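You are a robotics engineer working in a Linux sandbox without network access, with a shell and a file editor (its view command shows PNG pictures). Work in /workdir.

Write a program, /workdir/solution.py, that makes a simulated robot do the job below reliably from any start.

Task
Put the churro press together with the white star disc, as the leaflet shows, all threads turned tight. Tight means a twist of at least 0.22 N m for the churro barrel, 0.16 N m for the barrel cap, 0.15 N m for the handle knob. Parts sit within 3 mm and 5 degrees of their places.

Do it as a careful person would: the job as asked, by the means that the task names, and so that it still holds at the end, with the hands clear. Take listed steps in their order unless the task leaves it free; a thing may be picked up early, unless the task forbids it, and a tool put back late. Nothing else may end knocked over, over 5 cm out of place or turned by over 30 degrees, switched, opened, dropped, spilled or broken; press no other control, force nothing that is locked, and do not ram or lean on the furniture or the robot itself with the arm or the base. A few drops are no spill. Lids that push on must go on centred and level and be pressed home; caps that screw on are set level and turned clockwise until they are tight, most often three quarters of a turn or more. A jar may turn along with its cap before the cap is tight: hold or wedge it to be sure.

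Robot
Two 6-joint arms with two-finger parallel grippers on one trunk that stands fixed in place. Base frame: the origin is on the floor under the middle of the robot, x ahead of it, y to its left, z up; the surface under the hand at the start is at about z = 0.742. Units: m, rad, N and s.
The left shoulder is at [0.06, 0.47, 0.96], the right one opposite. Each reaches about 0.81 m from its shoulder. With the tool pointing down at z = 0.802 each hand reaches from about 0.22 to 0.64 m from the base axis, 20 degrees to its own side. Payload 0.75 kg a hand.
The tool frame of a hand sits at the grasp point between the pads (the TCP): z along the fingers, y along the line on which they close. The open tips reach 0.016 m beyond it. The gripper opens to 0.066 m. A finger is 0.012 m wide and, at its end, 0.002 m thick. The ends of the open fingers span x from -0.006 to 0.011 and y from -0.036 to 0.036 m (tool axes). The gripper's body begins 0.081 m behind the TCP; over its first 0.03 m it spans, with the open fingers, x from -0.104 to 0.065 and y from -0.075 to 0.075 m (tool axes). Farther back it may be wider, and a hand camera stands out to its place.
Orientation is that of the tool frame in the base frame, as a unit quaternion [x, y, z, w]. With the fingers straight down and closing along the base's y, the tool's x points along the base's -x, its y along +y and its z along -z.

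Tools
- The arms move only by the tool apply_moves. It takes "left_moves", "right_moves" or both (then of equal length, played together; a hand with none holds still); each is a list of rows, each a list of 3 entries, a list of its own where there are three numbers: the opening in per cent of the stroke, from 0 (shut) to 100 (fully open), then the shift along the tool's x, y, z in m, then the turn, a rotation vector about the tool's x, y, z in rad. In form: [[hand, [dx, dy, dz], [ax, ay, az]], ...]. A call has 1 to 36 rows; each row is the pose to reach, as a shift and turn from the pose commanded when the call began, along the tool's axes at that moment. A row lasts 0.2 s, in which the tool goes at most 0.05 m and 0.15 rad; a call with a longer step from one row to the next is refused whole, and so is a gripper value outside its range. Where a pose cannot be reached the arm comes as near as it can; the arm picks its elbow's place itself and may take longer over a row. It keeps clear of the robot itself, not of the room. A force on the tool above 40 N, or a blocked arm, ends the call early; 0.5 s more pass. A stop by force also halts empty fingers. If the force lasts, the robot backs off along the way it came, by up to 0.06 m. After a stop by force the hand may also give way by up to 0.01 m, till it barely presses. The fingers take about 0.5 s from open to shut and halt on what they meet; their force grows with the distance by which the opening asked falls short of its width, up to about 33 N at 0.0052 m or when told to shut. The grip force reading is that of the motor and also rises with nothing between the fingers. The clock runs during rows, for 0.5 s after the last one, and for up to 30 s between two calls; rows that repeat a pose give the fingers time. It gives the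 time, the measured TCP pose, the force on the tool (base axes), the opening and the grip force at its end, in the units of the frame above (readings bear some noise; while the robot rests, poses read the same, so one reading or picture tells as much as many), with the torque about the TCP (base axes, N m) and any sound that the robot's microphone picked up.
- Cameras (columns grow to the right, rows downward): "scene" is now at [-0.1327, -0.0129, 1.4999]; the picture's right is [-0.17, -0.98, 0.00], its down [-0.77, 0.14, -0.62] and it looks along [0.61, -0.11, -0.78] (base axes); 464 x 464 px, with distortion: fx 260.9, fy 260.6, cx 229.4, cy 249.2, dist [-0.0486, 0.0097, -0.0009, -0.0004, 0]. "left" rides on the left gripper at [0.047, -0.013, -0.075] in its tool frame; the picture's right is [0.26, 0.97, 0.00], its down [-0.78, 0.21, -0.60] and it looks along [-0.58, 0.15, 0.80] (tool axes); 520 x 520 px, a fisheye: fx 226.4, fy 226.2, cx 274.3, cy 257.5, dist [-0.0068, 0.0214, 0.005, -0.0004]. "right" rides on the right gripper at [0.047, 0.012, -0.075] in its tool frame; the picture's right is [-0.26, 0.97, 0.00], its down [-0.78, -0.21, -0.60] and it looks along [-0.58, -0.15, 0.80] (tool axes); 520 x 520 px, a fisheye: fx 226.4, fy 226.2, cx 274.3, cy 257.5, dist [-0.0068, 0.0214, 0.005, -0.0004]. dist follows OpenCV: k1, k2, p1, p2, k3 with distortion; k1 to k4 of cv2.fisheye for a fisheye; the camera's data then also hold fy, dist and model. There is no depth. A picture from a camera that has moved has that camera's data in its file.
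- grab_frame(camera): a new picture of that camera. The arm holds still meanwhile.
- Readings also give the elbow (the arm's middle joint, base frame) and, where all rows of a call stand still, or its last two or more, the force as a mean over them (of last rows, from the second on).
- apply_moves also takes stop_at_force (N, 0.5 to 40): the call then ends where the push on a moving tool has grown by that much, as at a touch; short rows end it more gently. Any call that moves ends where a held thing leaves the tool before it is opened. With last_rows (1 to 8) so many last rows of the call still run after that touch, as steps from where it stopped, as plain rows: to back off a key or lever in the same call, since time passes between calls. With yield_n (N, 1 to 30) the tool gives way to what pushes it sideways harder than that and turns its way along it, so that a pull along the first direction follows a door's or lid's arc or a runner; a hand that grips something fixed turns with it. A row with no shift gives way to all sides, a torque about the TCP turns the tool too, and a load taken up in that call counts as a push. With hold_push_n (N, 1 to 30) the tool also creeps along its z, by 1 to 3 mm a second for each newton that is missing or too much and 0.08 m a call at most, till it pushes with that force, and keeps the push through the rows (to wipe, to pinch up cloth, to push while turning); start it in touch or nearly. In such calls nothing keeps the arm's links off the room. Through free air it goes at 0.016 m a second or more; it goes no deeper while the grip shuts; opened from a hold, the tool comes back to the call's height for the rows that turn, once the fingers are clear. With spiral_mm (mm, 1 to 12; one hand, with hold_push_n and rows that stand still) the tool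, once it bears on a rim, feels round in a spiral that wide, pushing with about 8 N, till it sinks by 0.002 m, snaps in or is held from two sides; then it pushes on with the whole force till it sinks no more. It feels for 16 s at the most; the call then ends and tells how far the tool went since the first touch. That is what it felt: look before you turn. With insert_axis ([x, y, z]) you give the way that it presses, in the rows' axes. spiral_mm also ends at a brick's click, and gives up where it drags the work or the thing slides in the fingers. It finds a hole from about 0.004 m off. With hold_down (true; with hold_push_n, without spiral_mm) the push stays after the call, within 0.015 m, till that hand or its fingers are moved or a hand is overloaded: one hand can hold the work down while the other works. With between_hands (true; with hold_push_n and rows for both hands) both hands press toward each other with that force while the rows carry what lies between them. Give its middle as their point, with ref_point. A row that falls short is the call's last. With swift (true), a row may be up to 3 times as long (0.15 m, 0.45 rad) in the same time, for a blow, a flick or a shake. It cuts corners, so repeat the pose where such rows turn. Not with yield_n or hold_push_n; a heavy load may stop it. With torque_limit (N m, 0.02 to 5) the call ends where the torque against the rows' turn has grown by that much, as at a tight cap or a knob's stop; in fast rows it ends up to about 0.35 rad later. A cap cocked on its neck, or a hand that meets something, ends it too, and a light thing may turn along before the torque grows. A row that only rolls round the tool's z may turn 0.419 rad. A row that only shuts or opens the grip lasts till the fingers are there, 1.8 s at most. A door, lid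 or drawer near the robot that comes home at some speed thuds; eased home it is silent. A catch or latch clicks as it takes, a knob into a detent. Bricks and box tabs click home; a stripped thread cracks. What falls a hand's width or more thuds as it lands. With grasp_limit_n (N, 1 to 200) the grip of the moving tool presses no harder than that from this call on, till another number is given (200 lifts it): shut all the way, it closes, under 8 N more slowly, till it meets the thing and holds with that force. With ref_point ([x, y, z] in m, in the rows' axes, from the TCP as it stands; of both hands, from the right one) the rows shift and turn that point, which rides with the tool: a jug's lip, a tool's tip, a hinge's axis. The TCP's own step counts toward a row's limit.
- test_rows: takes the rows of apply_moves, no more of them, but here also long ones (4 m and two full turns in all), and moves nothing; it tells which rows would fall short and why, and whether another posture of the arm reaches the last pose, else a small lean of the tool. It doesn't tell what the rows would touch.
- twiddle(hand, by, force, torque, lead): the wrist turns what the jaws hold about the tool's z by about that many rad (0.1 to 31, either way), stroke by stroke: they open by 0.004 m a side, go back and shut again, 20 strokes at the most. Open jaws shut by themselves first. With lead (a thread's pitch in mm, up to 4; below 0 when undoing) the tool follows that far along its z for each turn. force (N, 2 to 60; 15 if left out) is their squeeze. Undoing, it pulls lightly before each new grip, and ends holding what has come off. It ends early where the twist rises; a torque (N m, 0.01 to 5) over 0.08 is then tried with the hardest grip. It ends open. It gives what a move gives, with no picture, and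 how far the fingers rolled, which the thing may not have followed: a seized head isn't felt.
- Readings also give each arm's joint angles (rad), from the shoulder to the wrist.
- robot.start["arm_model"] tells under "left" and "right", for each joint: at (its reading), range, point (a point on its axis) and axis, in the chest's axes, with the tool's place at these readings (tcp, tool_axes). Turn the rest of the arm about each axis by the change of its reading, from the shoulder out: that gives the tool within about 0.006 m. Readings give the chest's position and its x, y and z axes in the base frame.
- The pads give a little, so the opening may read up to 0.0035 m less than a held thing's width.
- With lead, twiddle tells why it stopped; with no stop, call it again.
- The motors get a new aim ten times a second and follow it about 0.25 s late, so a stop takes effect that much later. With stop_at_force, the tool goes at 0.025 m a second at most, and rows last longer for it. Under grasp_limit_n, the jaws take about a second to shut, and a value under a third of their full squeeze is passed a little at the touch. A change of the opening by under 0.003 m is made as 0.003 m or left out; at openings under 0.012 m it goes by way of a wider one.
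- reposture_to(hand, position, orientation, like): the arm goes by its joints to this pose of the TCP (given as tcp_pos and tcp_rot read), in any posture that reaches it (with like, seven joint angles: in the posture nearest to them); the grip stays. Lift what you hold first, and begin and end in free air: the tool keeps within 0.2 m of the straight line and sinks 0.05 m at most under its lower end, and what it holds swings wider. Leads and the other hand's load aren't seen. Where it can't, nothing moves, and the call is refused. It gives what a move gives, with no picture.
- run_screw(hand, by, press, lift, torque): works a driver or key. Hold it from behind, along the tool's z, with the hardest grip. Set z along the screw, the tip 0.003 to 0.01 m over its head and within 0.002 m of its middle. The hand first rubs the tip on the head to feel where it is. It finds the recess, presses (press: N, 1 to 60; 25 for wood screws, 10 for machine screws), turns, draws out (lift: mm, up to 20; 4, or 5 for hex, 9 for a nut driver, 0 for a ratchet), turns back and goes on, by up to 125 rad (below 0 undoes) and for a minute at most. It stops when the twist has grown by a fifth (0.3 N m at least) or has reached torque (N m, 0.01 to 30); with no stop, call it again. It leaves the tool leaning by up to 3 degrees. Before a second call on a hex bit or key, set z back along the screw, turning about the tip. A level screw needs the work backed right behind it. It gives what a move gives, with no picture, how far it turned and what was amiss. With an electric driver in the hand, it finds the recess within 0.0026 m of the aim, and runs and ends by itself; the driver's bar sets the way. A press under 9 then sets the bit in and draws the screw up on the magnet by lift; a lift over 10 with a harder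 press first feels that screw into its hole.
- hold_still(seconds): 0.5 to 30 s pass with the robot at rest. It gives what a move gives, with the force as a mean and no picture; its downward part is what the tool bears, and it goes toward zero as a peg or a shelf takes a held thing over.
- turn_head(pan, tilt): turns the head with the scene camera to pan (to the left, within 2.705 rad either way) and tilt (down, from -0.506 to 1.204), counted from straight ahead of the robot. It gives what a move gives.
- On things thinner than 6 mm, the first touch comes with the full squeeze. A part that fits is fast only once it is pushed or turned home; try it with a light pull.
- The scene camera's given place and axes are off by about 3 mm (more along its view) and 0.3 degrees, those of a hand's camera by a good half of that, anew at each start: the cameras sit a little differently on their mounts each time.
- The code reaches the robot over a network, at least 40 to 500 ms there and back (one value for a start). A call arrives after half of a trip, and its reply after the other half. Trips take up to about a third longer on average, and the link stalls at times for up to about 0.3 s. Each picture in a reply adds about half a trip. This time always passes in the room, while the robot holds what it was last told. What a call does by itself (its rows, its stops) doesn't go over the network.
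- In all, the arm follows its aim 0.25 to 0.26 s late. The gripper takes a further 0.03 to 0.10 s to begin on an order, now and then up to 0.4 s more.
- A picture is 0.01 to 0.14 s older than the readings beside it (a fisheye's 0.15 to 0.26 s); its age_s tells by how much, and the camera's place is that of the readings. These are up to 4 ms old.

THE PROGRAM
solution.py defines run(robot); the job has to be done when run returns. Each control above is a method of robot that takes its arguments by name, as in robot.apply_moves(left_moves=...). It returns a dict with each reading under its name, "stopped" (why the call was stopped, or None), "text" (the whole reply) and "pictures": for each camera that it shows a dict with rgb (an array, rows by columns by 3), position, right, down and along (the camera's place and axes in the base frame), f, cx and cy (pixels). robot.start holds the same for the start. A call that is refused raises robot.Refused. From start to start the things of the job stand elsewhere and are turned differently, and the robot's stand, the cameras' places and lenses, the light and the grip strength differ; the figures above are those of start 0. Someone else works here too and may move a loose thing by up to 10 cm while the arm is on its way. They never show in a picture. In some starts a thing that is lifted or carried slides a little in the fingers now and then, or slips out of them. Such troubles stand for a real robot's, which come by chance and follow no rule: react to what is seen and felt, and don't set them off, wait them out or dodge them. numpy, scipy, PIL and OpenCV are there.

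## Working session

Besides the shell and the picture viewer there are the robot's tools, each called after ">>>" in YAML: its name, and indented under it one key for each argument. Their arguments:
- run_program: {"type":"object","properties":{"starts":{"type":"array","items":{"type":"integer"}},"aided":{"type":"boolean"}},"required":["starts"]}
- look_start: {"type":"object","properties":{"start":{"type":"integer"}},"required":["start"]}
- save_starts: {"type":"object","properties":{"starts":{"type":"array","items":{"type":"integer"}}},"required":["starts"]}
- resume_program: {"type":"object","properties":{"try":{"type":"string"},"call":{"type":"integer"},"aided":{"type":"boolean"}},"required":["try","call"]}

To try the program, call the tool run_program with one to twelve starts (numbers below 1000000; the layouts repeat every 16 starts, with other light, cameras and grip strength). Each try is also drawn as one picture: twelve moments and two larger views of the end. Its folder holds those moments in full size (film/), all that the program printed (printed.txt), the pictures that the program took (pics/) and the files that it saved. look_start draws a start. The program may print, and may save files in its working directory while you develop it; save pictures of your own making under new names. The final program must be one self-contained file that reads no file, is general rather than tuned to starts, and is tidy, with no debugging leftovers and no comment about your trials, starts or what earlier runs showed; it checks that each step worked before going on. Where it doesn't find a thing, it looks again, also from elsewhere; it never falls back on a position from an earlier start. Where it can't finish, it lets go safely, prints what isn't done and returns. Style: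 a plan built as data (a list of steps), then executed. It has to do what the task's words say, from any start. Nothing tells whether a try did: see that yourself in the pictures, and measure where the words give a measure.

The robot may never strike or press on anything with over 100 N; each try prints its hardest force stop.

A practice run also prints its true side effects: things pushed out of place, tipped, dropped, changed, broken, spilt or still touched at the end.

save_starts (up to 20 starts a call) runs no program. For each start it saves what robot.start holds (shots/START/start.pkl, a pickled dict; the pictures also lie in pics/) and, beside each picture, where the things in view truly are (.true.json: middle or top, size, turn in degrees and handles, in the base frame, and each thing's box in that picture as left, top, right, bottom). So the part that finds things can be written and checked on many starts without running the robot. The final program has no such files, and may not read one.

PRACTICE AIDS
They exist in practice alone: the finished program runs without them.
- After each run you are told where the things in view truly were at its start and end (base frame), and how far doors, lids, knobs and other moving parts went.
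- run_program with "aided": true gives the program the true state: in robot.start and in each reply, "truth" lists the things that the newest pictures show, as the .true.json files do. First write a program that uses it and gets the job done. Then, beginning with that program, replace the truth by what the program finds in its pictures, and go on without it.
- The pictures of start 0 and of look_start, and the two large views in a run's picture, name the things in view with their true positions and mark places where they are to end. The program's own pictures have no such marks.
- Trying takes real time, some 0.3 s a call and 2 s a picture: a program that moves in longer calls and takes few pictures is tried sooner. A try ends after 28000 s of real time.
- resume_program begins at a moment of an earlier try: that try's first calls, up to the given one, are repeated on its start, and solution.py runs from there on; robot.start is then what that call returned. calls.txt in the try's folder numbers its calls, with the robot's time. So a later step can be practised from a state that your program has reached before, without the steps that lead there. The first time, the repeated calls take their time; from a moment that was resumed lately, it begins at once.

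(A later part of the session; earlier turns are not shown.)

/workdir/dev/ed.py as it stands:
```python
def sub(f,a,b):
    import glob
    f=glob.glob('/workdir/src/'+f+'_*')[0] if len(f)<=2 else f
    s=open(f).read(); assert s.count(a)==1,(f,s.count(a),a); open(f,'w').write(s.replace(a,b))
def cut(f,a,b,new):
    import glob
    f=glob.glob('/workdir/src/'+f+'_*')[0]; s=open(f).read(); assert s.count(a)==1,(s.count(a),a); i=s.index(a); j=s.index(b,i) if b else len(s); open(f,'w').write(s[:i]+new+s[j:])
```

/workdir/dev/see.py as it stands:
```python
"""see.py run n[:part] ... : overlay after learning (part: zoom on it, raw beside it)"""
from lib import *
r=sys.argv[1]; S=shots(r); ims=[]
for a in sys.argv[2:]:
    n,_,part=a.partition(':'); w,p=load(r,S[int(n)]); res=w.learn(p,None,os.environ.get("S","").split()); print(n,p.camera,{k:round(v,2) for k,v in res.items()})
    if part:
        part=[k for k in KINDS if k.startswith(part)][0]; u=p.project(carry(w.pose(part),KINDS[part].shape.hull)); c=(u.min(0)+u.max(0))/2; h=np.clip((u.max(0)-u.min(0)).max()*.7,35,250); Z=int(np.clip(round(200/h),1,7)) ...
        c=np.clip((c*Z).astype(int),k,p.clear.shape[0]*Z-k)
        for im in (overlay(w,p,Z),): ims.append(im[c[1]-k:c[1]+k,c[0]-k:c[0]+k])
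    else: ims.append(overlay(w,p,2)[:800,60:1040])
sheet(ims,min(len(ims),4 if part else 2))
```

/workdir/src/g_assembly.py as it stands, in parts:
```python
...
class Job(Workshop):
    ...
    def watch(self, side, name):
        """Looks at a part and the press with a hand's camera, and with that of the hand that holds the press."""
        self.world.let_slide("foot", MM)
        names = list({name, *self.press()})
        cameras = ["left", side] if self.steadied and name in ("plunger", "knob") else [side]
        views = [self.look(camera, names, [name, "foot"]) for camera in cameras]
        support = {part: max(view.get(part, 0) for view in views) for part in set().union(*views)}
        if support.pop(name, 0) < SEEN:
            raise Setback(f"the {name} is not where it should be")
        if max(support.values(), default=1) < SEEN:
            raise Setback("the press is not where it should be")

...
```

```bash
cd /workdir && for r in 050_start86 050_start82 050_start83; do echo == $r; X='boar|ribb|cap|hand|knob|star|ring' W=170 ./lg $r | awk '/STEP 6/{f=1} /STEP 7/{f=0} f' | head -38; done
```

```text
== 050_start86
262 STEP 6 put_on plunger t None real 642
263 see s foot:0.81[4 2 -2] barr:0.67[4 1 -1] 
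263 PICK plunger r -0.26 0.137
270 see r plun:0.76[7 3 -1] 
272 see r plun:0.80[7 3 -1] 
276 see r plun:0.85[7 3 -2] 
276 = 0.0108 plunger [0.537, -0.143, 0.867] yaw 59.0 tilt 0
278 STEADY barrel
283 see l foot:0.72[4 1 -2] barr:0.78[4 1 -1]
285 see l foot:0.71[4 1 -2] barr:0.86[4 1 -1]
297 see l foot:0.62[4 0 -2] plun:0.65[8 -3 -15] barr:0.71[5 0 -1]
298 see r foot:0.81[5 0 -2] plun:0.75[8 3 -12] barr:0.76[5 0 -0]
298 LINE_UP plunger barrel
300 see l foot:0.63[4 1 -2] plun:0.67[11 5 -21] barr:0.84[5 0 -0]
301 see r foot:0.85[4 1 -2] plun:0.65[11 5 -20] barr:0.71[5 1 -0]
307 see l foot:0.65[5 1 -2] plun:0.62[11 5 -25] barr:0.77[5 0 -0]
308 see r foot:0.84[5 1 -2] plun:0.60[12 6 -25] barr:0.73[5 1 -0]
311 see l foot:0.62[5 1 -2] plun:0.81[11 4 -31] barr:0.78[5 0 -0]
312 see r foot:0.86[5 1 -2] plun:0.64[11 5 -34] barr:0.67[5 1 -0]
324 see l foot:0.68[5 1 -2] plun:0.06[11 6 -33] barr:0.77[5 0 -0]
325 see r foot:0.82[5 1 -2] plun:0.72[13 8 -30] barr:0.88[5 1 -0]
333 see l foot:0.67[5 1 -2] plun:0.34[9 3 -32] barr:0.75[4 1 -0]
334 see r foot:0.83[5 1 -2] plun:0.64[7 2 -11] barr:0.87[4 1 -0]
340 see l foot:0.68[5 1 -2] plun:0.79[5 1 -23] barr:0.83[5 1 -0]
341 see r foot:0.82[5 1 -2] plun:0.73[5 1 -23] barr:0.71[5 1 -0]
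344 see l foot:0.75[5 1 -2] plun:0.63[6 -1 -27] barr:0.81[5 1 -0]
345 see r foot:0.78[5 1 -2] plun:0.71[5 -0 -29] barr:0.79[5 1 -0]
348 PRINT put_on plunger: the plunger does not come into line with the barrel
348 RECOVER
354 SURVEY
377 = boar[-2 4 -7] ribb[-2 5 -2] foot[4 1 -2] cap[5 3 -2] hand[6 2 -2] ring[4 2 -1] star[5 0 -3] plun[5 -1 -31] barr[4 1 -2] knob[3 4 -1]
377 STEP 6 put_on plunger t 702.2 real 973
379 STEADY barrel
384 see l foot:0.77[4 1 -2] barr:0.83[4 1 -2]
386 see l foot:0.68[4 1 -2] barr:0.82[4 1 -2]
391 see l foot:0.59[5 0 -2] plun:0.53[7 1 -56] barr:0.75[5 0 -2]
392 see r foot:0.77[5 1 -2] plun:0.64[7 1 -55] barr:0.71[5 1 -2]
392 LINE_UP plunger barrel
== 050_start82
329 STEP 6 put_on plunger t None real 771
330 see s foot:0.84[0 -3 -3] plun:0.85[3 -5 -2] barr:0.82[0 -4 -1] 
330 PICK plunger r -0.26 0.137
337 see r plun:0.82[1 -5 -2] 
339 see r plun:0.83[1 -5 -2] 
343 see r plun:0.87[1 -4 -2] 
343 = 0.0108 plunger [0.524, -0.116, 0.852] yaw -116.0 tilt 0
345 STEADY barrel
350 see l foot:0.62[0 -4 -3] barr:0.82[0 -4 -1]
352 see l foot:0.60[0 -3 -3] barr:0.76[0 -4 -1]
357 see l foot:0.60[1 -3 -3] plun:0.69[1 -9 -9] barr:0.80[1 -4 -1]
358 see r foot:0.85[1 -3 -2] plun:0.75[2 -4 -7] barr:0.92[1 -4 -1]
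358 LINE_UP plunger barrel
360 see l foot:0.58[1 -4 -2] plun:0.75[2 -5 -10] barr:0.73[1 -4 -1]
361 see r foot:0.89[1 -4 -2] plun:0.78[3 -4 -11] barr:0.68[1 -4 -0]
365 see l foot:0.56[1 -3 -2] plun:0.81[2 -5 -12] barr:0.75[1 -4 -0]
366 see r foot:0.86[1 -4 -2] plun:0.75[2 -4 -5] barr:0.82[1 -4 -0]
368 see l foot:0.56[1 -3 -2] plun:0.69[1 -6 -6] barr:0.69[1 -4 -0]
369 see r foot:0.87[1 -3 -2] plun:0.73[1 -5 -8] barr:0.71[1 -4 -0]
382 see l foot:0.59[0 -3 -2] plun:0.82[1 -7 -10] barr:0.72[0 -3 -0]
383 see r foot:0.87[1 -4 -2] plun:0.66[1 -5 -11] barr:0.82[1 -4 -0]
385 see l foot:0.59[0 -3 -2] plun:0.68[0 -7 -13] barr:0.68[0 -4 -0]
386 see r foot:0.89[0 -4 -2] plun:0.79[2 -3 -8] barr:0.86[0 -4 -0]
399 see l foot:0.57[0 -3 -2] plun:0.86[1 -6 -11] barr:0.73[0 -4 -0]
400 see r foot:0.87[0 -4 -2] plun:0.71[1 -5 -11] barr:0.78[0 -4 -0]
402 see l foot:0.54[0 -4 -2] plun:0.77[-0 -7 -13] barr:0.71[0 -4 -0]
403 see r foot:0.87[0 -4 -2] plun:0.74[1 -4 -7] barr:0.85[0 -4 -0]
410 PRINT put_on plunger: the plunger does not come into line with the barrel
410 RECOVER
416 SURVEY
439 = boar[2 -4 -7] ribb[3 -4 -3] foot[1 -4 -3] cap[2 -4 -3] hand[2 -5 -3] ring[0 -5 -3] star[0 -4 -4] plun[-2 -6 -1] barr[1 -3 -2] knob[1 -6 -7]
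439 STEP 6 put_on plunger t 789.7 real 1093
441 STEADY barrel
446 see l foot:0.62[1 -4 -3] barr:0.83[1 -3 -1]
448 see l foot:0.55[1 -4 -3] barr:0.67[1 -4 -1]
453 see l foot:0.64[0 -3 -3] plun:0.62[0 -13 -6] barr:0.74[0 -3 -1]
454 see r foot:0.81[0 -4 -3] plun:0.82[1 -5 -2] barr:0.81[0 -4 -1]
454 LINE_UP plunger barrel
== 050_start83
233 STEP 6 put_on plunger t None real 582
234 see s foot:0.84[9 -1 1] plun:0.71[19 -8 2] barr:0.84[9 -1 -0]
234 PICK plunger r 0.0 0.137
241 see r foot:0.90[9 -1 1] plun:0.84[6 -4 2] 
243 see r plun:0.80[6 -4 2] 
247 see r foot:1.00[9 -1 1] plun:0.81[6 -4 2] 
247 = 0.0106 plunger [0.504, -0.264, 0.86] yaw -18.0 tilt 0
249 STEADY barrel
254 see l foot:0.74[9 -1 1] barr:0.94[8 -1 -1]
256 see l foot:0.59[9 -1 1] barr:0.90[8 -1 -1]
261 see l foot:0.56[9 -1 1] plun:0.42[8 -5 -11] barr:0.91[8 -1 -0]
262 see r foot:0.83[9 -1 1] plun:0.74[10 1 -4] barr:0.83[8 -1 -0]
262 LINE_UP plunger barrel
264 see l foot:0.54[9 -1 1] plun:0.75[10 -2 -7] barr:0.87[8 -1 -0]
265 see r foot:0.74[9 -1 1] plun:0.70[10 0 -5] barr:0.83[8 -1 -0]
272 see l foot:0.52[9 -1 1] plun:0.71[10 -1 -7] barr:0.88[8 -1 -0]
273 see r foot:0.78[9 -1 1] plun:0.64[10 0 -8] barr:0.77[9 -1 0]
275 see l foot:0.54[9 -1 1] plun:0.72[12 1 -10] barr:0.89[8 -1 0]
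276 see r foot:0.87[9 -1 1] plun:0.81[9 -0 -3] barr:0.94[8 -1 0]
278 see l foot:0.57[9 -1 1] plun:0.03[9 -0 -3] barr:0.91[9 -1 0]
279 see r foot:0.82[9 -1 2] plun:0.69[8 -1 -2] barr:0.81[9 -1 0]
279 = [-0.48 -0.29 0.77 0.17 -0.54 -0.29] plunger [0.3, -0.081, 0.981] yaw 1.0 tilt 0 barrel [0.301, -0.081, 0.827] yaw -36.0 tilt 0
300 see r foot:0.88[9 -1 2] barr:0.80[9 -1 0]
302 CHECK_SEATED right plunger
303 see l foot:0.54[9 -1 2] barr:0.93[9 -1 0]
304 see r foot:0.83[9 -1 2] plun:0.77[9 -1 -1] barr:0.87[8 -1 0]
304 = [-0.25 -0.2 0.13] plunger [0.301, -0.081, 0.855] yaw 0.0 tilt 0 barrel [0.301, -0.081, 0.827] yaw -36.0 tilt 0
305 MARK 7
```

```bash
cd /workdir/dev && S=plunger python see.py 050_start86 297 300 && cp v.png v1.png && S=plunger python see.py 050_start82 360 278 2>/dev/null; S=plunger python see.py 050_start83 264 278
```

```text
297 left {'foot': 0.64, 'cap': 0.91, 'plunger': 0.14, 'barrel': 0.76}
300 left {'foot': 0.65, 'cap': 0.92, 'plunger': 0.64, 'barrel': 0.8}
360 left {'foot': 0.58, 'plunger': 0.75, 'barrel': 0.8, 'knob': 0.55}
264 left {'foot': 0.53, 'plunger': 0.77, 'barrel': 0.88, 'knob': 0.92}
278 left {'foot': 0.55, 'plunger': 0.08, 'barrel': 0.9, 'knob': 1.0}
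```

View /workdir/dev/v1.png

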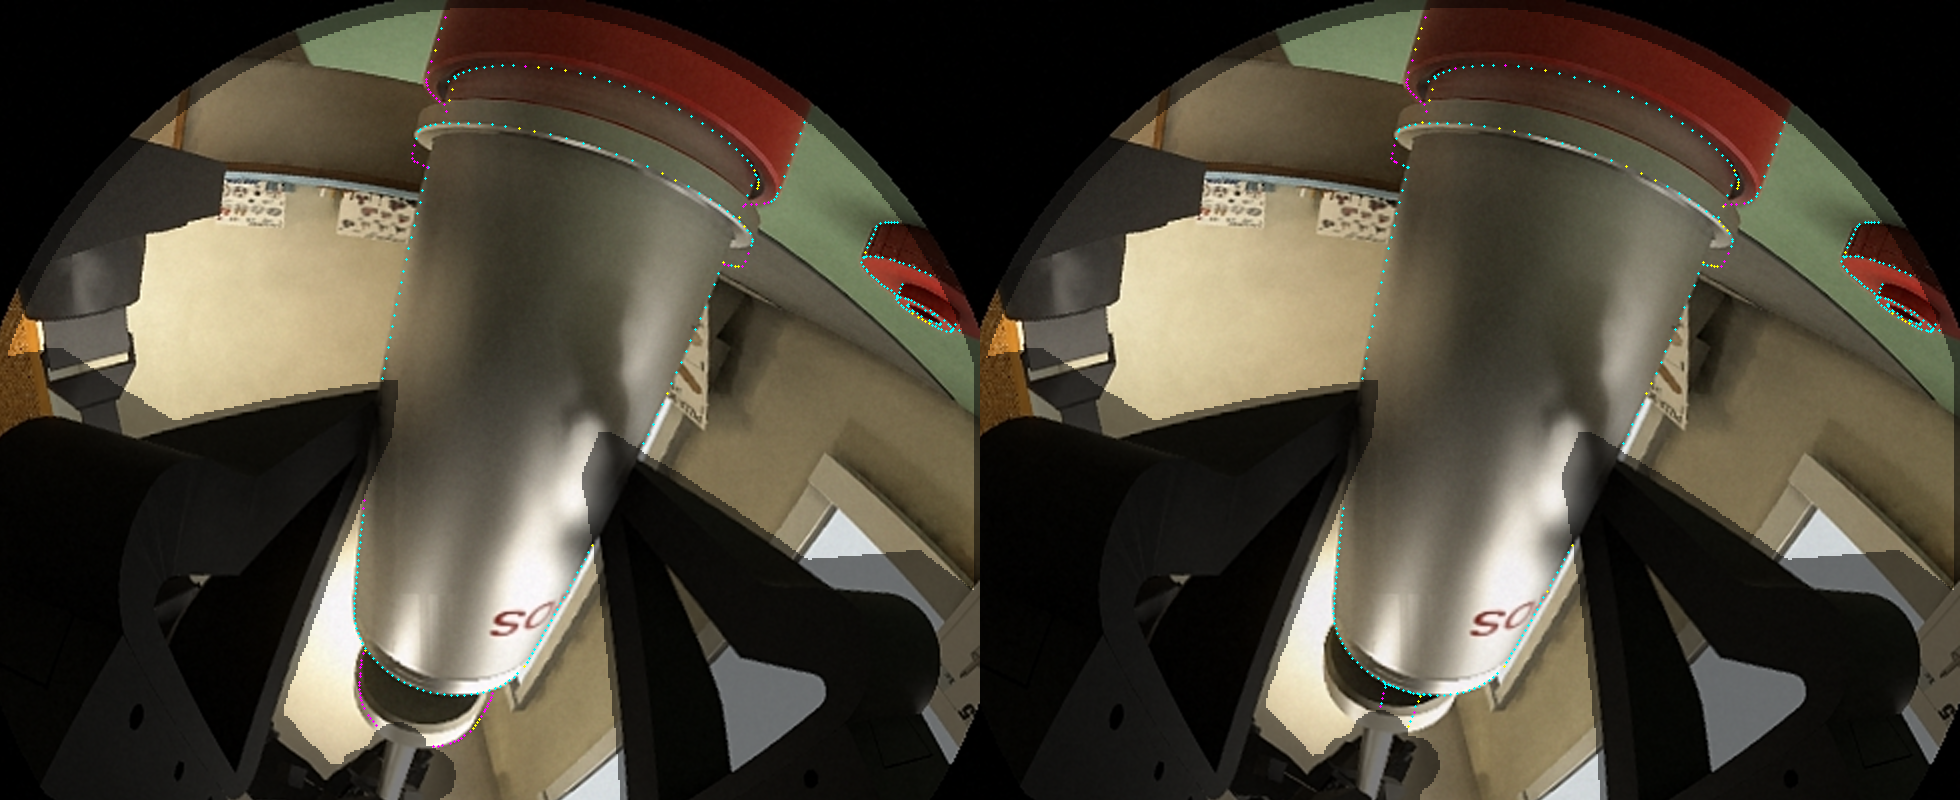

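View /workdir/dev/v.png

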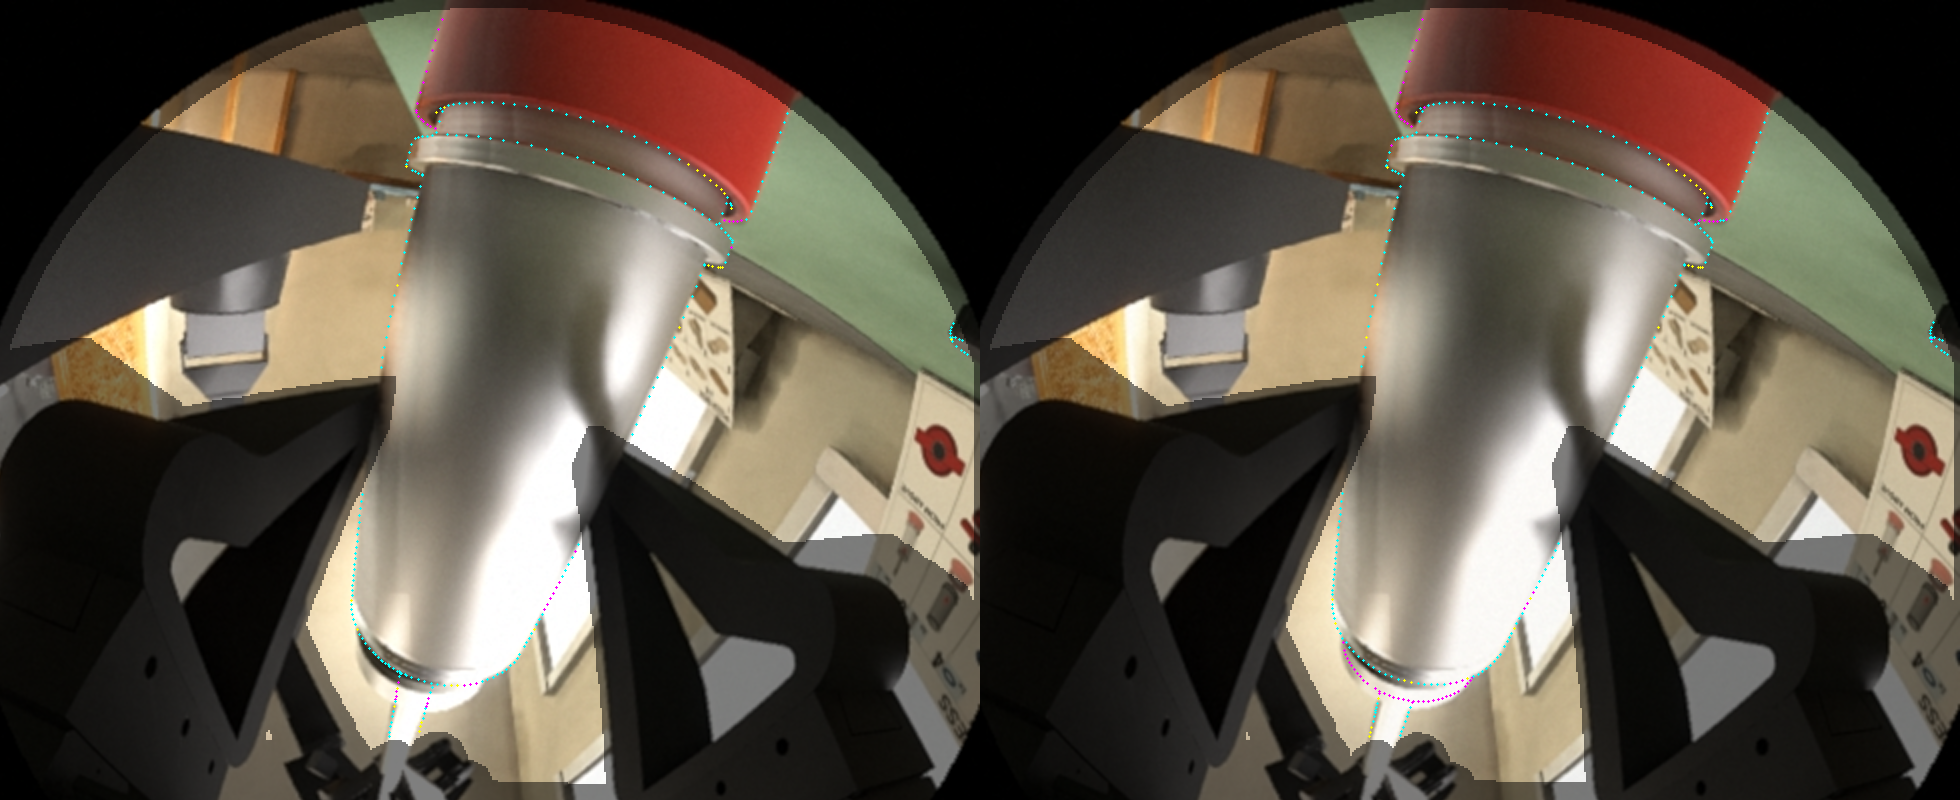

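```bash
cd /workdir && cat > dev/e_.py <<'EOF'
from ed import *
sub('g','''if self.steadied and name in ("plunger", "knob") else''','''if self.steadied == "handle" else''')
EOF
(cd dev; python e_.py); X='boar|ribb|cap|star|ring|plun|barr' W=170 ./lg 050_start82 | awk '/STEP 10/{f=1} f' | grep -v -E "MARK|RECOVER" | head -75
```

```text
672 STEP 10 put_on handle t 1162.5 real 1886
673 see s foot:0.85[1 -3 -3] hand:0.92[3 -4 -3] knob:0.12[1 -5 -7]
673 PICK handle r -0.26 0.007
680 see r hand:0.92[3 -5 -3] knob:0.80[1 -5 -7]
682 see r hand:0.94[4 -5 -3] knob:0.75[1 -7 -7]
686 see r hand:0.96[3 -5 -3] knob:0.79[1 -7 -7]
686 = 0.0211 handle [0.555, -0.04, 0.769] yaw -177.0 tilt 1
686 SET_DOWN handle [0.34 0.04 0.73]
687 > apply_moves stopped in row 8 (right hand): the held thing left the tool; the commanded pose is now the measured one
688 PRINT put_on handle: the right arm fell short: stopped in row 8 (right hand): the held thing left the tool; the commanded pose is now the measured one
692 SURVEY
727 = boar[2 -3 -7] ribb[2 -4 -3] foot[1 -4 -3] cap[1 -4 -2] hand[1 -4 -3] ring[-2 -5 -3] star[-1 -5 -4] plun[1 -4 -3] barr[1 -4 -4] knob[0 -4 -7]
727 STEP 10 put_on handle t 1294.9 real 2001
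728 see s foot:0.83[1 -4 -3] hand:0.98[1 -4 -3] knob:0.12[0 -4 -7]
728 PICK handle l -0.26 0.007
732 see l hand:0.81[2 -5 -3]
734 see l hand:0.80[2 -4 -3]
740 see l hand:0.92[3 -3 -4]
740 = 0.0211 handle [0.493, 0.038, 0.773] yaw -171.0 tilt 0
740 SET_DOWN handle [0.34 0.04 0.73]
743 see l hand:0.77[3 -5 -3]
750 see l hand:0.83[2 -5 -3] knob:0.82[3 -10 -7]
750 PICK handle r 0.0 0.007
756 see r foot:0.74[1 -4 -3] hand:0.87[1 -4 -3] 
758 see r foot:0.78[1 -4 -3] hand:0.83[1 -4 -3]
762 see r foot:0.83[1 -4 -3] hand:0.85[1 -4 -3] 
762 = 0.0212 handle [0.34, 0.041, 0.773] yaw 135.0 tilt 0
765 see r foot:0.84[1 -4 -3] hand:0.82[1 -4 -2]
765 LINE_UP handle plunger
767 see r foot:0.96[1 -4 -3] hand:0.86[-0 -4 -3] 
769 see r foot:0.80[1 -4 -3] hand:0.84[0 -4 -2] 
769 = [ 0.26 -0.41 -0.74 -0.4 0.13 0.04] handle [0.336, -0.079, 0.943] yaw 51.0 tilt 1 plunger [0.336, -0.078, 0.846] yaw -130.0 tilt 0
778 CHECK_SEATED right handle
779 see r foot:0.89[1 -4 -3] hand:0.86[0 -4 -3] 
779 = [0.83 0.46 0.43] handle [0.337, -0.077, 0.917] yaw 51.0 tilt 0 plunger [0.337, -0.078, 0.846] yaw -130.0 tilt 0
780 STEP 11 put_on knob t 1410.6 real 2129
781 see s foot:0.83[1 -4 -3] hand:0.98[0 -4 -3] 
781 PICK knob r 0.0 0.0095
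784 see r foot:0.86[1 -4 -3] knob:0.56[0 -4 -7]
786 see r foot:0.79[1 -4 -3] knob:0.52[1 -4 -7]
788 PRINT put_on knob: the fingers missed the knob
792 SURVEY
826 = boar[2 -4 -7] ribb[2 -4 -3] foot[1 -4 -3] cap[0 -4 -3] hand[0 -4 -2] ring[-2 -5 -3] star[-1 -5 -4] plun[0 -4 -3] barr[0 -4 -5] knob[0 -3 -7]
826 STEP 11 put_on knob t 1515.0 real 2218
827 see s foot:0.85[1 -4 -3] hand:0.90[0 -4 -2] 
827 PICK knob r 0.0 0.0095
830 see r foot:0.76[0 -4 -3] knob:0.57[1 -2 -7]
832 see r foot:0.88[1 -4 -3] knob:0.47[1 -2 -7]
834 PRINT put_on knob: the fingers missed the knob
838 SURVEY
872 = boar[2 -4 -8] ribb[2 -5 -3] foot[0 -4 -3] cap[0 -4 -3] hand[-0 -4 -3] ring[-3 -5 -3] star[-2 -5 -4] plun[0 -4 -4] barr[0 -4 -5] knob[-1 -4 -6]
872 STEP 11 put_on knob t 1632.7 real 2316
873 see s foot:0.83[0 -4 -3] hand:0.91[-0 -4 -3] 
873 PICK knob r 0.0 0.0095
876 see r foot:0.85[0 -4 -3] knob:0.49[-0 -3 -6]
878 see r foot:0.77[0 -4 -3] knob:0.48[-0 -3 -6]
881 PRINT put_on knob: the fingers missed the knob
885 SURVEY
919 = boar[1 -4 -8] ribb[2 -5 -3] foot[0 -4 -3] cap[0 -4 -3] hand[-0 -4 -3] ring[-3 -5 -3] star[-2 -5 -4] plun[-0 -4 -4] barr[0 -4 -5] knob[-1 -4 -7]
919 STEP 11 put_on knob t 1752.8 real 2428
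920 see s foot:0.84[0 -4 -3] hand:0.93[-0 -4 -3] 
920 PICK knob r 0.0 0.0095
923 see r foot:0.77[-0 -4 -3] knob:0.49[-1 -3 -7]
925 see r foot:0.80[-0 -4 -3] knob:0.49[-1 -3 -7]
927 PRINT put_on knob: the fingers missed the knob
933 PRINT done 11 calls 933
934 END foot [0.336, -0.078, 0.75] yaw 115.0 tilt 0
934 END star disc [0.338, -0.077, 0.753] yaw 137.0 tilt 0
934 END ring [0.339, -0.077, 0.758] yaw 168.0 tilt 0
934 END barrel [0.336, -0.078, 0.82] yaw -152.0 tilt 0
934 END plunger [0.337, -0.078, 0.846] yaw -130.0 tilt 0
934 END cap [0.336, -0.078, 0.881] yaw 145.0 tilt 0
934 END handle [0.337, -0.077, 0.917] yaw 51.0 tilt 0
934 END knob [0.46, -0.111, 0.746] yaw -135.0 tilt 90
934 cpu 194.990048952
```

```bash
cd /workdir && X='boar|ribb|cap|star|ring|plun|barr|hand' W=170 ./lg 050_start82 | awk '/STEP 10/{exit} {print}' | grep -E "knob|STEP" | head -48; cd dev; S=knob python see.py 050_start82 784:knob 786:knob 832:knob 680:knob; cat ../src/cs_search.py
```

```text
40 = boar[2 -5 -8] ribb[2 -6 -3] foot[2 -6 -3] cap[3 -6 -3] hand[2 -7 -3] ring[2 -4 -3] star[2 -5 -3] plun[1 -5 -3] barr[1 -6 -2] knob[2 -5 -2]
40 STEP 0 site foot t 92.7 real 122
60 see r foot:0.81[2 -4 -1] knob:0.92[3 -3 -1]
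105 PICK knob l -0.78 0.0095
110 see l knob:0.97[3 -2 -3]
112 see l knob:0.95[2 -2 -3]
116 see l knob:0.93[2 -4 -2]
116 = 0.0266 knob [0.447, 0.388, 0.778] yaw 178.0 tilt 1
116 SET_DOWN knob [ 0.45 -0.14 0.73]
121 see l knob:0.57[-10 12 6]
136 see l knob:0.56[3 -7 -8]
149 see l foot:0.50[1 -3 -2] knob:0.58[4 -6 -8]
156 see l foot:0.73[1 -4 -3] knob:0.64[4 -6 -8]
156 STEP 1 drop_in star disc t None real 388
157 see s foot:1.00[1 -4 -3] knob:0.98[4 -6 -8]
160 see l foot:0.84[1 -4 -3] knob:0.70[0 -12 -8]
162 see l foot:0.85[1 -4 -3] knob:0.79[0 -12 -8]
179 STEP 2 drop_in ring t None real 431
216 STEP 3 put_on barrel t None real 524
224 see r foot:0.83[1 -3 -3] knob:0.84[3 -6 -7]
226 see r foot:0.78[1 -4 -3] knob:0.78[3 -6 -7]
230 see r foot:0.77[1 -3 -3] knob:0.77[3 -6 -7]
254 STEP 4 screw barrel t None real 597
297 STEP 5 tighten barrel t 550.4 real 689
329 STEP 6 put_on plunger t None real 771
330 see s foot:0.84[0 -3 -3] knob:0.96[3 -6 -7]
337 see r knob:0.48[2 -5 -7]
339 see r knob:0.45[2 -5 -7]
343 see r knob:0.48[2 -5 -7]
439 = boar[2 -4 -7] ribb[3 -4 -3] foot[1 -4 -3] cap[2 -4 -3] hand[2 -5 -3] ring[0 -5 -3] star[0 -4 -4] plun[-2 -6 -1] barr[1 -3 -2] knob[1 -6 -7]
439 STEP 6 put_on plunger t 789.7 real 1093
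543 STEP 7 put_on cap t 951.3 real 1493
547 see s foot:0.87[0 -4 -3] knob:0.98[1 -6 -7]
565 see r knob:0.43[1 -5 -7]
572 see r knob:0.40[1 -5 -7]
575 see r knob:0.45[1 -5 -7]
577 see r knob:0.49[1 -5 -7]
582 see r knob:0.45[1 -5 -7]
619 STEP 8 tighten cap t None real 1708
662 STEP 9 square_up plunger t None real 1866
784 right {'foot': 0.86, 'barrel': 1.0, 'knob': 0.56}
786 right {'foot': 0.79, 'barrel': 1.0, 'knob': 0.52}
832 right {'foot': 0.88, 'knob': 0.47}
680 right {'handle': 0.92, 'knob': 0.8}
# ---------------------------------------------------------------- searching

LIKELY = 0.2  # the merit from which a part counts as found
LANDMARKS = ("board", "ribbon disc", "foot", "cap", "handle")  # plain enough for the head's camera alone
CIRCLE = np.array([(np.cos(angle), np.sin(angle), 0) for angle in np.arange(0, 6.28, 0.15)])
FLAT = ("ring", "star disc")
SEARCH_ORDER = LANDMARKS + FLAT + ("plunger", "barrel", "knob")


class Survey:
    """What several pictures of the table show together."""

    def __init__(self, world, pictures):
        self.world, self.pictures = world, pictures

    def votes(self, colour, points):
        """For each point, in how many pictures it has that colour, and how many show it."""
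        pixels = [picture.project(points) for picture in self.pictures]
        return (sum(sample(picture.maps[colour] * picture.clear, at) for picture, at in zip(self.pictures, pixels)),
                sum(sample(picture.clear, at) for picture, at in zip(self.pictures, pixels)))

    def floor(self, name, spots):
        """The height at which a part would lie at some spots."""
        world = self.world
        if name == "board" or "board" not in world.bearer:
            return world.height()
        pedestals = carry(world.pose("board"), PEDESTALS)
        raised = norm(spots[..., None, :] - pedestals[:, :2]).min(-1) < 30 * MM
        return np.where(raised, pedestals[0, 2], world.ground(spots))

    def guesses(self, name, tilt):
        """The poses in which a part, lying at that lean, would best cover a patch of its colour."""
        kind = KINDS[name]
        rest = kind.resting(tilt)
        skin = carry(rest, kind.shape.skin)
        level = skin[norm(skin[:, :2]) > 0.8 * norm(skin[:, :2]).max(), 2].mean()
        coloured, shown = self.votes(kind.colour, plane(self.floor(name, GRID) + level))
        share = coloured / (shown + 0.3)
        if kind.colour == "dark":
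            blobs, _ = ndimage.label(share > 0.7)
            share[ndimage.binary_dilation((blobs > 0) & (np.bincount(blobs.ravel())[blobs] > 90), iterations=3)] = 0
        angles, half, scores = np.arange(0, kind.period(tilt) or 0.1, 10 * DEG), int(kind.shape.reach / CELL) + 6, []
        for angle in angles:
            patch = np.zeros((2 * half + 1, 2 * half + 1), bool)
            patch[tuple(half + np.round(carry(turn("z", angle), skin)[:, :2] / CELL).astype(int).T)] = True
            patch = ndimage.binary_fill_holes(ndimage.binary_closing(patch))
            halo = ndimage.binary_dilation(patch, iterations=3) & ~patch
            scores.append(cv2.filter2D(share, -1, patch / patch.sum() - halo / halo.sum()))
        best, poses = np.max(scores, axis=0), []
        least = max(0.4 * best.max(), 0.1)
        while best.max() > least and len(poses) < 5:
            cell = np.unravel_index(best.argmax(), best.shape)
            spot, angle = GRID[cell], angles[np.argmax([score[cell] for score in scores])]
            poses.append(shift(*spot, self.floor(name, spot)) @ turn("z", angle) @ rest)
            best[norm(GRID - spot) < 40 * MM] = 0
        return poses + [spun(kind, pose, np.pi) for pose in poses if kind.period(tilt) > np.pi]

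    def views(self, name, pose):
        """The nearest pictures that would show a part at a pose."""
        body = carry(pose, KINDS[name].shape.hull)
        return sorted((picture for picture in self.pictures if picture.shows(body).mean() > 0.5),
                      key=lambda picture: norm(picture.eye[:3, 3] - body.mean(0)))[:5]

    def merits(self, name, pose, slides):
        """How well the pictures show a part at a pose, for each of some slides from it."""
        world, kind = self.world, KINDS[name]
        poses = {other: world.pose(other) for other in world.present()}
        poses.update({name: pose}, **{other: pose @ world.relative(other, name) for other in world.borne(name)})
        body, views = carry(pose, kind.shape.hull), self.views(name, pose)
        on_board = carry(pose, kind.shape.points)[:, 2].min() > world.height() + 5 * MM
        sums, count = np.zeros((4, len(slides))), 0
        for picture in views:
            line = world.outline(picture, name, poses)
            points, normals = line.points[~line.plain], line.normals[~line.plain]
            pixels, colour = picture.project(points + slides[:, None]), picture.maps[kind.colour]
            inner, outer, around = (pixels + margin * normals for margin in (-1.8, 1.3, 4))
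            edge = sample(colour, inner) - sample(colour, outer)
            if kind.colour == "steel":  # it mirrors its surroundings, and unlike paper it is shaded
                edge = 0.4 * edge + 0.7 * ramp(norm(sample(picture.rgb, inner) - sample(picture.rgb, outer)), 8, 50)
                shades = sample(picture.rgb, picture.project(0.75 * body + 0.25 * body.mean(0) + slides[:, None])).sum(-1)
                edge *= ramp(np.divide(*np.quantile(shades + 1, (0.9, 0.3), axis=1)), 0.9, 1.25)[:, None]
            sums += [edge.sum(1), sample(colour, around).sum(1),
                     sample(picture.maps["green"] + on_board * picture.maps["wood"], around).sum(1),
                     sample(colour, picture.project(body + slides[:, None])).mean(1) * len(points)]
            count += len(points)
        edged, spilt, apart, filled = sums / max(count, 20)
        edged *= 1 if len(views) >= min(len(self.pictures), 2) else 0.5
        return edged * ramp(spilt, 0.6, 0.1) * ramp(apart, 0.1, 0.45) * ramp(filled, 0.15, 0.45)

    def refine(self, name, pose):
        """Moves a guess to where it fits best. Gives its merit and pose."""
        kind = KINDS[name]
        for step in (3.5 * MM, 1.5 * MM, 0.7 * MM):
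            slides = step * np.array([(x, y, 0) for x in range(-4, 5) for y in range(-4, 5)])
            turns = np.array([-1, 0, 1]) * 1.5 * step / kind.shape.reach if kind.period(lean(pose)) else [0]
            tried = [(self.merits(name, spun(kind, pose, angle), slides), angle) for angle in turns]
            merits, angle = max(tried, key=lambda each: each[0].max())
            pose = shift(*slides[merits.argmax()]) @ spun(kind, pose, angle)
            if merits.max() < 0.7 * LIKELY:
                break
        return merits.max(), pose

    def taken(self, name, pose):
        """Whether another part is already where this one would be."""
        world, middle = self.world, carry(pose, KINDS[name].shape.middle)[:2]
        for other in set(world.present()) - {name, "board", *world.borne(name)}:
            rim = cv2.convexHull(carry(world.pose(other), KINDS[other].shape.hull)[:, :2].astype(np.float32))
            if name != "board" and cv2.pointPolygonTest(rim, tuple(middle), True) > -5 * MM:
                return True
        return False

    def support(self, name, pose):
        """The share of a part's outline that lies on edges, once it is fitted from that pose."""
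        trial, shares = copy.deepcopy(self.world), []
        trial.lay(name, pose, 2 * MM)
        for picture in self.views(name, pose):
            trial.read(picture.readings)
            trial.state, trial.doubt, support = trial.fit(copy.copy(picture), [name])
            shares += support.values()
        return np.mean(shares or 0)

    def find(self, names, rests=slice(None)):
        """Looks all over the table for these parts."""
        for name in names:
            kind = KINDS[name]
            found = [(*self.refine(name, pose), tilt) for tilt in kind.rests[rests]
                     for pose in self.guesses(name, tilt) if not self.taken(name, pose)]
            favour = {kind.rests[0]: 1 if name in self.world.fallen else 1.35}
            found = [(merit * self.support(name, pose) ** 2 * favour.get(tilt, 1), pose)
                     for merit, pose, tilt in found if merit > LIKELY and not self.taken(name, pose)]
            merit, pose = max(found, key=lambda each: each[0], default=(0, None))
            if merit > (2.5 if kind.colour == "dark" or name in self.world.present() else 1) * LIKELY:
                self.world.lay(name, pose, (3 if len(self.pictures) > 1 else 10) * MM)

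    def study(self):
        """Learns from all pictures in turn. Gives how well they support each part that they should show."""
        now, shares = self.world.readings, {}
        for picture in self.pictures:
            self.world.read(picture.readings)
            for name, share in self.world.learn(picture).items():
                shares.setdefault(name, []).append(share)
        self.world.read(now)
        return {name: np.quantile(each, 0.6) for name, each in shares.items()}

    def revise(self):
        """Drops the parts that are not where they were believed to be, and looks for all that are lacking."""
        world = self.world
        self.study()
        shares = self.study()
        for name in shares:
            if shares[name] < 0.55 and world.bearer[name] == "table":
                world.lose(name)
        known = [name for name in world.present() if shares.get(name, 1) > SEEN or world.bearer[name] in SIDES]
        self.find([name for name in SEARCH_ORDER if name not in known])
        self.study()
        for name in {"barrel", "knob"}.intersection(world.present()).difference(known):
            if world.bearer[name] == "table":
                self.orient(name)
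        for name in world.missing.intersection(FLAT):
            self.look_in_foot(name)
        self.chart()
        world.doubt *= 2.5 if len(known) <= len(LANDMARKS) else 1  # each picture has been counted three times

    def look_in_foot(self, name):
        """Takes a flat part to have fallen into the foot if its colour shows there."""
        pose = self.world.pose("foot") @ shift(z=28 * MM)
        coloured, shown = self.votes(KINDS[name].colour, carry(pose, KINDS[name].shape.skin))
        if coloured.sum() > 0.12 * shown.sum():
            self.world.put(name, "foot", pose)

    def orient(self, name, margin=0.1):
        """Turns the barrel or the knob end for end if its mark shows better that way round. Tells whether it did."""
        pose, mark = self.world.pose(name), {"barrel": self.flange, "knob": self.bore}[name]
        other = pose @ shift(z=KINDS[name].shape.height) @ turn("x", np.pi)
        better = mark(other) > mark(pose) + margin
        if better:
            self.world.lay(name, spun(KINDS[name], pose, np.pi) if abs(pose[2, 2]) < 0.5 else other, 2 * MM)
        return better

    def flange(self, pose):
        """How plainly the band of the barrel's flange shows where it would at that pose."""
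        outward, total = carry(pose, CIRCLE) - pose[:3, 3], 0
        points = carry(pose, 26.5 * MM * CIRCLE[:, None] + np.linspace(*FLANGE, 7)[:, None] * UP)
        for picture in self.pictures:
            sight = picture.eye[:3, 3] - points
            rows = (((unit(sight) * outward[:, None]).sum(-1) > 0.3) & picture.shows(points)).all(1)
            if rows.sum() > 2:
                bands = norm(np.diff(sample(picture.rgb, picture.project(points[rows])), 2, axis=1)).sum(1)
                total += np.median(bands) * min(norm(sight).mean(), 0.3) / 50 - 0.07
        return total

    def bore(self, pose):
        """How plainly the dark hole in the knob's underside shows where it would at that pose."""
        slides, total = MM * np.array([[(x, y, 0)] for x in range(-2, 3) for y in range(-2, 3)]), 0
        for picture in self.views("knob", pose):
            if unit((pose - picture.eye)[:3, 3]) @ pose[:3, 2] > 0.3 and picture.shows(carry(pose, slides)).all():
                hole, face = (sample(picture.rgb, picture.project(carry(pose, slides + radius * CIRCLE))).sum(-1) + 10
                              for radius in (MM, 6 * MM))
                total += 0.85 - (hole.mean(1) / np.quantile(face, 0.25, axis=1)).min()
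        return total

    def chart(self):
        """Finds where the table is bare, and how tall the things may be that are no parts of the job."""
        world = self.world
        green, shown = self.votes("green", plane(world.height()))
        labels, _ = ndimage.label(ndimage.binary_opening(green > 0.5 * shown + 0.1, iterations=2))
        table = covered(GRID[labels == 1 + np.bincount(labels.ravel(), minlength=2)[1:].argmax()])
        bare = ndimage.binary_opening(table & (green > 0.9), iterations=2)
        parts = np.zeros(bare.shape, bool)
        for name in world.present():
            if world.root(name) == "table":
                parts |= covered(carry(world.pose(name), KINDS[name].shape.skin)[:, :2])
        parts = ndimage.binary_dilation(parts, iterations=3)
        world.bare = GRID[bare | (parts & table)]
        spots = GRID[ndimage.binary_opening(table & ~bare & ~parts, iterations=2)]
        layers = [np.zeros((0, 3))]
        for height in world.height() + np.arange(0, 0.3, 0.01):
            layers.append(np.c_[spots, np.full(len(spots), height)])
            spots = spots[self.votes("green", layers[-1])[0] < 0.9]
        world.clutter = thinned(np.vstack(layers), 8 * MM)


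def spun(kind, pose, angle):
    """A part's pose, turned about the upright through its middle."""
    middle = carry(pose, kind.shape.middle)
    return shift(*middle) @ turn("z", angle) @ shift(*-middle) @ pose


def covered(spots):
    """The cells of the grid within the hull of some spots."""
    cells = np.round((spots - GRID[0, 0]) / CELL).astype(np.int32)[:, ::-1]
    return cv2.fillConvexPoly(np.zeros(GRID.shape[:2], np.uint8), cv2.convexHull(cells), 1) > 0
```

View /workdir/dev/v.png

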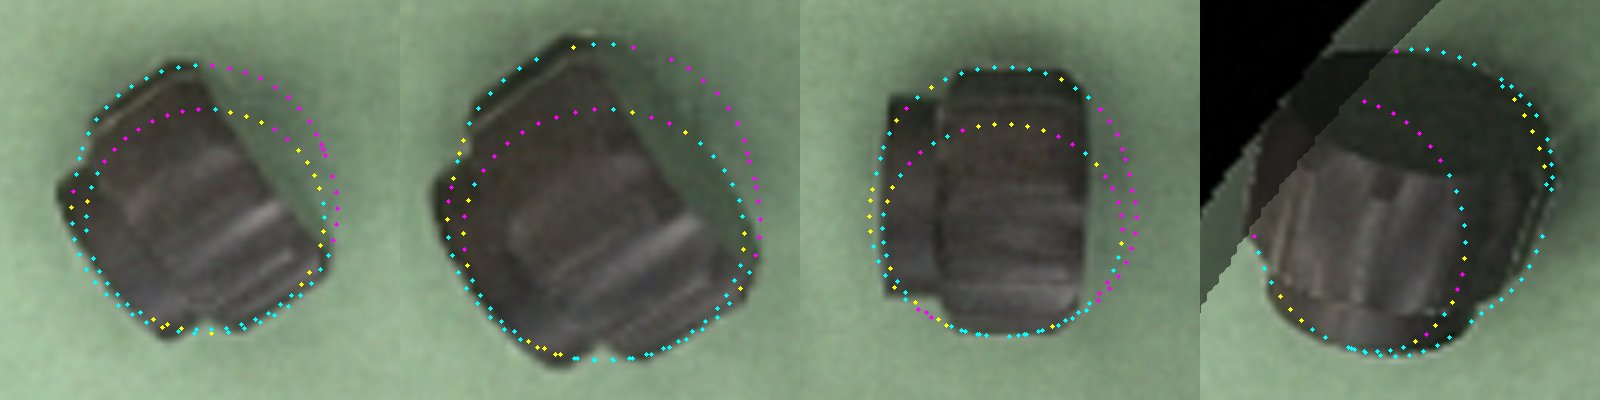

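```bash
cd /workdir && cat dev/sa.py; grep -n "fallen" src/*.py; X='boar|ribb|cap|star|ring|plun|barr|knob' W=170 ./lg 050_start76 | awk '/STEP 1 /{exit} {print}' | grep -v -E "MARK|RECOVER" | head -40
```

```text
from lib import *
def steps(d):
    C=pickle.load(open(d+'/calls.pkl','rb')); aim={}; q={}; out=[]
    for n,k,a,r in C:
        if 't' not in r or 'left_joint angles' not in r: continue
        qn={s:np.delete(r[s+'_joint angles'],2) for s in SIDES}
        if k=='reposture_to': aim[a['hand']]=np.delete(a['like'],2)
        if k=='apply_moves':
            s='left' if 'left_moves' in a else 'right'; rows=a[s+'_moves']; T=links(s,aim[s])[2]
            def ik(row):
                f=postures(s,T@nudged(np.eye(4),np.r_[row[1],row[2]])); x=min(f,key=lambda x:norm(wrap(x-qn[s]))); return qn[s]+wrap(x-qn[s])
            if not r['stopped']:
                if len(rows)>=4 and rows[-2]==rows[-3] and rows[-1]!=rows[-2]:
                    out.append((n,s,q[s],aim[s],ik(rows[-2]),ik(rows[-1]),qn[s],len(rows)))
                aim[s]=ik(rows[-1])
            else: aim[s]=qn[s]
        q=qn
    return out
if __name__=='__main__':
    import glob
    D={d[-11:]:steps(d) for d in sorted(glob.glob('/workdir/runs/04[34]_*')+glob.glob('/workdir/runs/037_*'))}
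    pickle.dump(D,open('sa.pkl','wb'))
    for n,s,q0,a0,ap,ar,q1,m in D['/044_start7']:
        if 342<=n<=379: print(n,((ap-q0)*1e3).round(0).astype(int),((q1-q0)*1e3).round(0).astype(int),((q1-ap)/Arm.load(q1)*1e3).round(1))
    print(q1,Arm.load(q1))
src/c_vision.py:165:        self.missing, self.fallen = set(), set()
src/c_vision.py:233:            if by > 5 * MM and name in self.fallen:  # it may lie across an edge
src/cs_search.py:128:            favour = {kind.rests[0]: 1 if name in self.world.fallen else 1.35}
src/cs_search.py:165:        """Takes a flat part to have fallen into the foot if its colour shows there."""
src/f_handling.py:68:        unsure = world.bearer[name] == "table" and name in {"barrel", *world.fallen & {"knob"}}
src/g_assembly.py:548:                    world.fallen.add(name)
4 SURVEY
40 = boar[-0 2 -7] ribb[2 -6 -2] foot[1 -0 -2] cap[1 -0 -2] hand[0 -1 -3] ring[-1 0 -2] star[-0 4 -2] plun[2 -1 -2] barr[1 -0 -2] knob[1 0 -2]
40 STEP 0 site foot t 92.9 real 114
40 PICK handle l 0.26 0.007
43 see l hand:0.78[1 -1 -2] 
45 see l hand:0.66[1 -1 -2] 
61 PRINT site foot: the fingers missed the handle
65 SURVEY
99 = boar[1 1 -7] ribb[1 -5 -2] foot[2 -1 -2] cap[2 -0 -2] hand[-4 -1 -6] ring[1 -0 -2] star[1 0 -2] plun[2 -1 -2] barr[2 -1 -2] knob[2 -0 -2]
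99 STEP 0 site foot t 241.4 real 256
99 PICK handle l 0.26 0.007
102 see l hand:0.38[-4 -1 -6] 
102 PRINT site foot: the handle is not where it should be
104 SURVEY
138 = boar[1 2 -7] ribb[2 -5 -3] foot[3 -0 -2] cap[3 -0 -3] hand[2 -0 -2] ring[1 0 -3] star[1 2 -2] plun[3 -1 -3] barr[3 -0 -3] knob[2 0 -3]
138 STEP 0 site foot t 359.6 real 360
141 see l hand:0.55[2 -1 -2]
143 see l hand:0.54[2 -0 -2]
147 see l hand:0.91[1 -0 -2] 
147 SET_DOWN handle [ 0.28 -0.03 0.74] [ 0. -0. -0.01]
152 see l hand:0.96[1 -1 -2] 
159 see l hand:0.67[1 -1 -2] 
159 PICK handle l 0.0 0.007
164 see l foot:1.00[3 -0 -1] hand:0.92[2 -1 -2] 
166 see l foot:1.00[3 -0 -2] hand:0.93[2 -1 -2] 
170 see l hand:0.81[3 -1 -2] 
170 = 0.0212 handle [0.28, -0.032, 0.78] yaw 1.0 tilt 180
170 SET_DOWN handle [0.28 0.08 0.73]
173 see l foot:1.00[2 -0 -1] hand:0.84[1 0 -2] 
180 see l foot:0.96[2 -0 -1] hand:0.90[3 -1 -2] 
180 PICK foot l -0.26 0.026000000000000002
183 see l foot:0.84[2 1 -1] 
185 see l foot:0.82[2 1 -1] 
189 see l foot:0.78[2 0 34] 
189 = 0.056 foot [0.5, 0.11, 0.753] yaw -169.0 tilt 0
189 SET_DOWN foot [ 0.32 -0.06 0.73]
192 see l foot:0.73[-186 -167 20] 
199 see l foot:0.77[-183 -167 -1] 
```

```bash
cd /workdir && X='boar|ribb|cap|star|ring|plun|barr|knob' W=170 ./lg 050_start80 | awk '/STEP 10/{f=1} /STEP 11/{exit} f' | grep -v -E "MARK|RECOVER" | head -60
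```

```text
481 STEP 10 put_on handle t 889.0 real 1442
482 see s foot:0.84[-4 -1 1] hand:0.87[-3 -3 1] 
482 PICK handle l -0.26 0.007
489 see l foot:0.64[-3 -2 1] hand:0.78[-2 -4 1] 
491 see l foot:0.95[-3 -2 1] hand:0.77[-2 -4 1]
495 see l foot:0.84[-3 -2 1] hand:0.91[-1 -4 -1] 
495 = 0.0209 handle [0.435, 0.038, 0.78] yaw 152.0 tilt 0
495 SET_DOWN handle [0.29 0.04 0.74]
496 > apply_moves stopped in row 6 (left hand): the held thing left the tool; the commanded pose is now the measured one
497 PRINT put_on handle: the left arm fell short: stopped in row 6 (left hand): the held thing left the tool; the commanded pose is now the measured one
501 SURVEY
535 = boar[-1 -2 -5] ribb[-1 -2 -1] foot[-2 -3 0] cap[-2 -3 0] hand[-2 -2 -0] ring[-2 -1 0] star[-1 -2 -0] plun[-2 -2 -1] barr[-2 -3 -2] knob[-3 -3 -1]
535 STEP 10 put_on handle t 1020.6 real 1554
536 see s foot:0.82[-2 -3 0] hand:0.90[-2 -2 -0] 
539 see l foot:0.79[-2 -2 0] hand:0.82[-2 -3 -0] 
541 see l foot:0.89[-2 -3 0] hand:0.72[-2 -3 0]
546 see l foot:0.85[-2 -3 0] hand:0.84[-2 -3 -3] 
546 PRINT put_on handle: there is no place for the handle
551 SURVEY
585 = boar[-1 -2 -5] ribb[-1 -2 -1] foot[-2 -3 -0] cap[-2 -3 0] hand[-1 -3 -0] ring[-2 -2 0] star[-1 -2 -0] plun[-2 -2 -1] barr[-2 -3 -2] knob[-3 -3 -1]
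585 STEP 10 put_on handle t 1148.2 real 1652
586 see s foot:0.78[-2 -3 -0] hand:0.89[-1 -3 -0] 
589 see l foot:0.81[-2 -3 -0] hand:0.73[-2 -3 -0] 
591 see l foot:0.72[-2 -3 -0] hand:0.62[-2 -3 -0]
595 see l foot:0.81[-2 -3 -0] hand:0.94[-1 -3 -3] 
595 PRINT put_on handle: there is no place for the handle
599 SURVEY
633 = boar[-0 -2 -5] ribb[-1 -2 -1] foot[-3 -3 -0] cap[-2 -3 -0] hand[-1 -2 -0] ring[-2 -1 -0] star[-1 -2 -1] plun[-2 -2 -1] barr[-2 -3 -2] knob[-3 -3 -1]
633 STEP 10 put_on handle t 1271.4 real 1756
634 see s foot:0.83[-3 -3 -0] hand:0.89[-1 -2 -0] 
634 PICK handle r 0.26 0.007
638 see r foot:0.81[-3 -3 -0] hand:0.80[-2 -3 -0] 
640 see r foot:0.87[-3 -3 -0] hand:0.60[-2 -3 -0]
645 see r foot:0.78[-3 -3 -0] hand:0.91[-1 -2 -3] 
645 = 0.0209 handle [0.396, 0.06, 0.784] yaw -177.0 tilt 180
645 SET_DOWN handle [ 0.28 -0.23 0.74]
649 see r foot:0.70[-3 -3 -0] hand:0.90[-5 -2 -3] 
657 see r foot:0.88[-3 -3 -0] hand:0.86[-3 -2 -0] 
657 PICK handle r 0.0 0.007
660 see r hand:0.89[-3 -2 -1]
662 see r hand:0.84[-3 -2 -1]
666 see r foot:0.78[-3 -3 -1] hand:0.83[-4 -3 -1]
666 = 0.0212 handle [0.289, -0.228, 0.779] yaw -1.0 tilt 180
669 see r foot:0.94[-3 -3 -1] hand:0.84[-1 -3 -2] 
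669 LINE_UP handle plunger
671 see r foot:0.88[-3 -3 -1] hand:0.82[-1 -3 -2] 
677 see r foot:0.95[-3 -3 -1] hand:0.82[-2 -3 -3] 
677 = [-0.01 0.16 -0.95 0.26 0.16 0.04] handle [0.343, -0.068, 0.952] yaw 50.0 tilt 179 plunger [0.343, -0.069, 0.852] yaw 50.0 tilt 0
686 CHECK_SEATED right handle
687 see r foot:0.95[-2 -3 -1] hand:0.86[-2 -3 -1] 
687 = [ 0.67 -0.12 -0.01] handle [0.343, -0.068, 0.923] yaw 50.0 tilt 180 plunger [0.343, -0.069, 0.852] yaw 50.0 tilt 0
```

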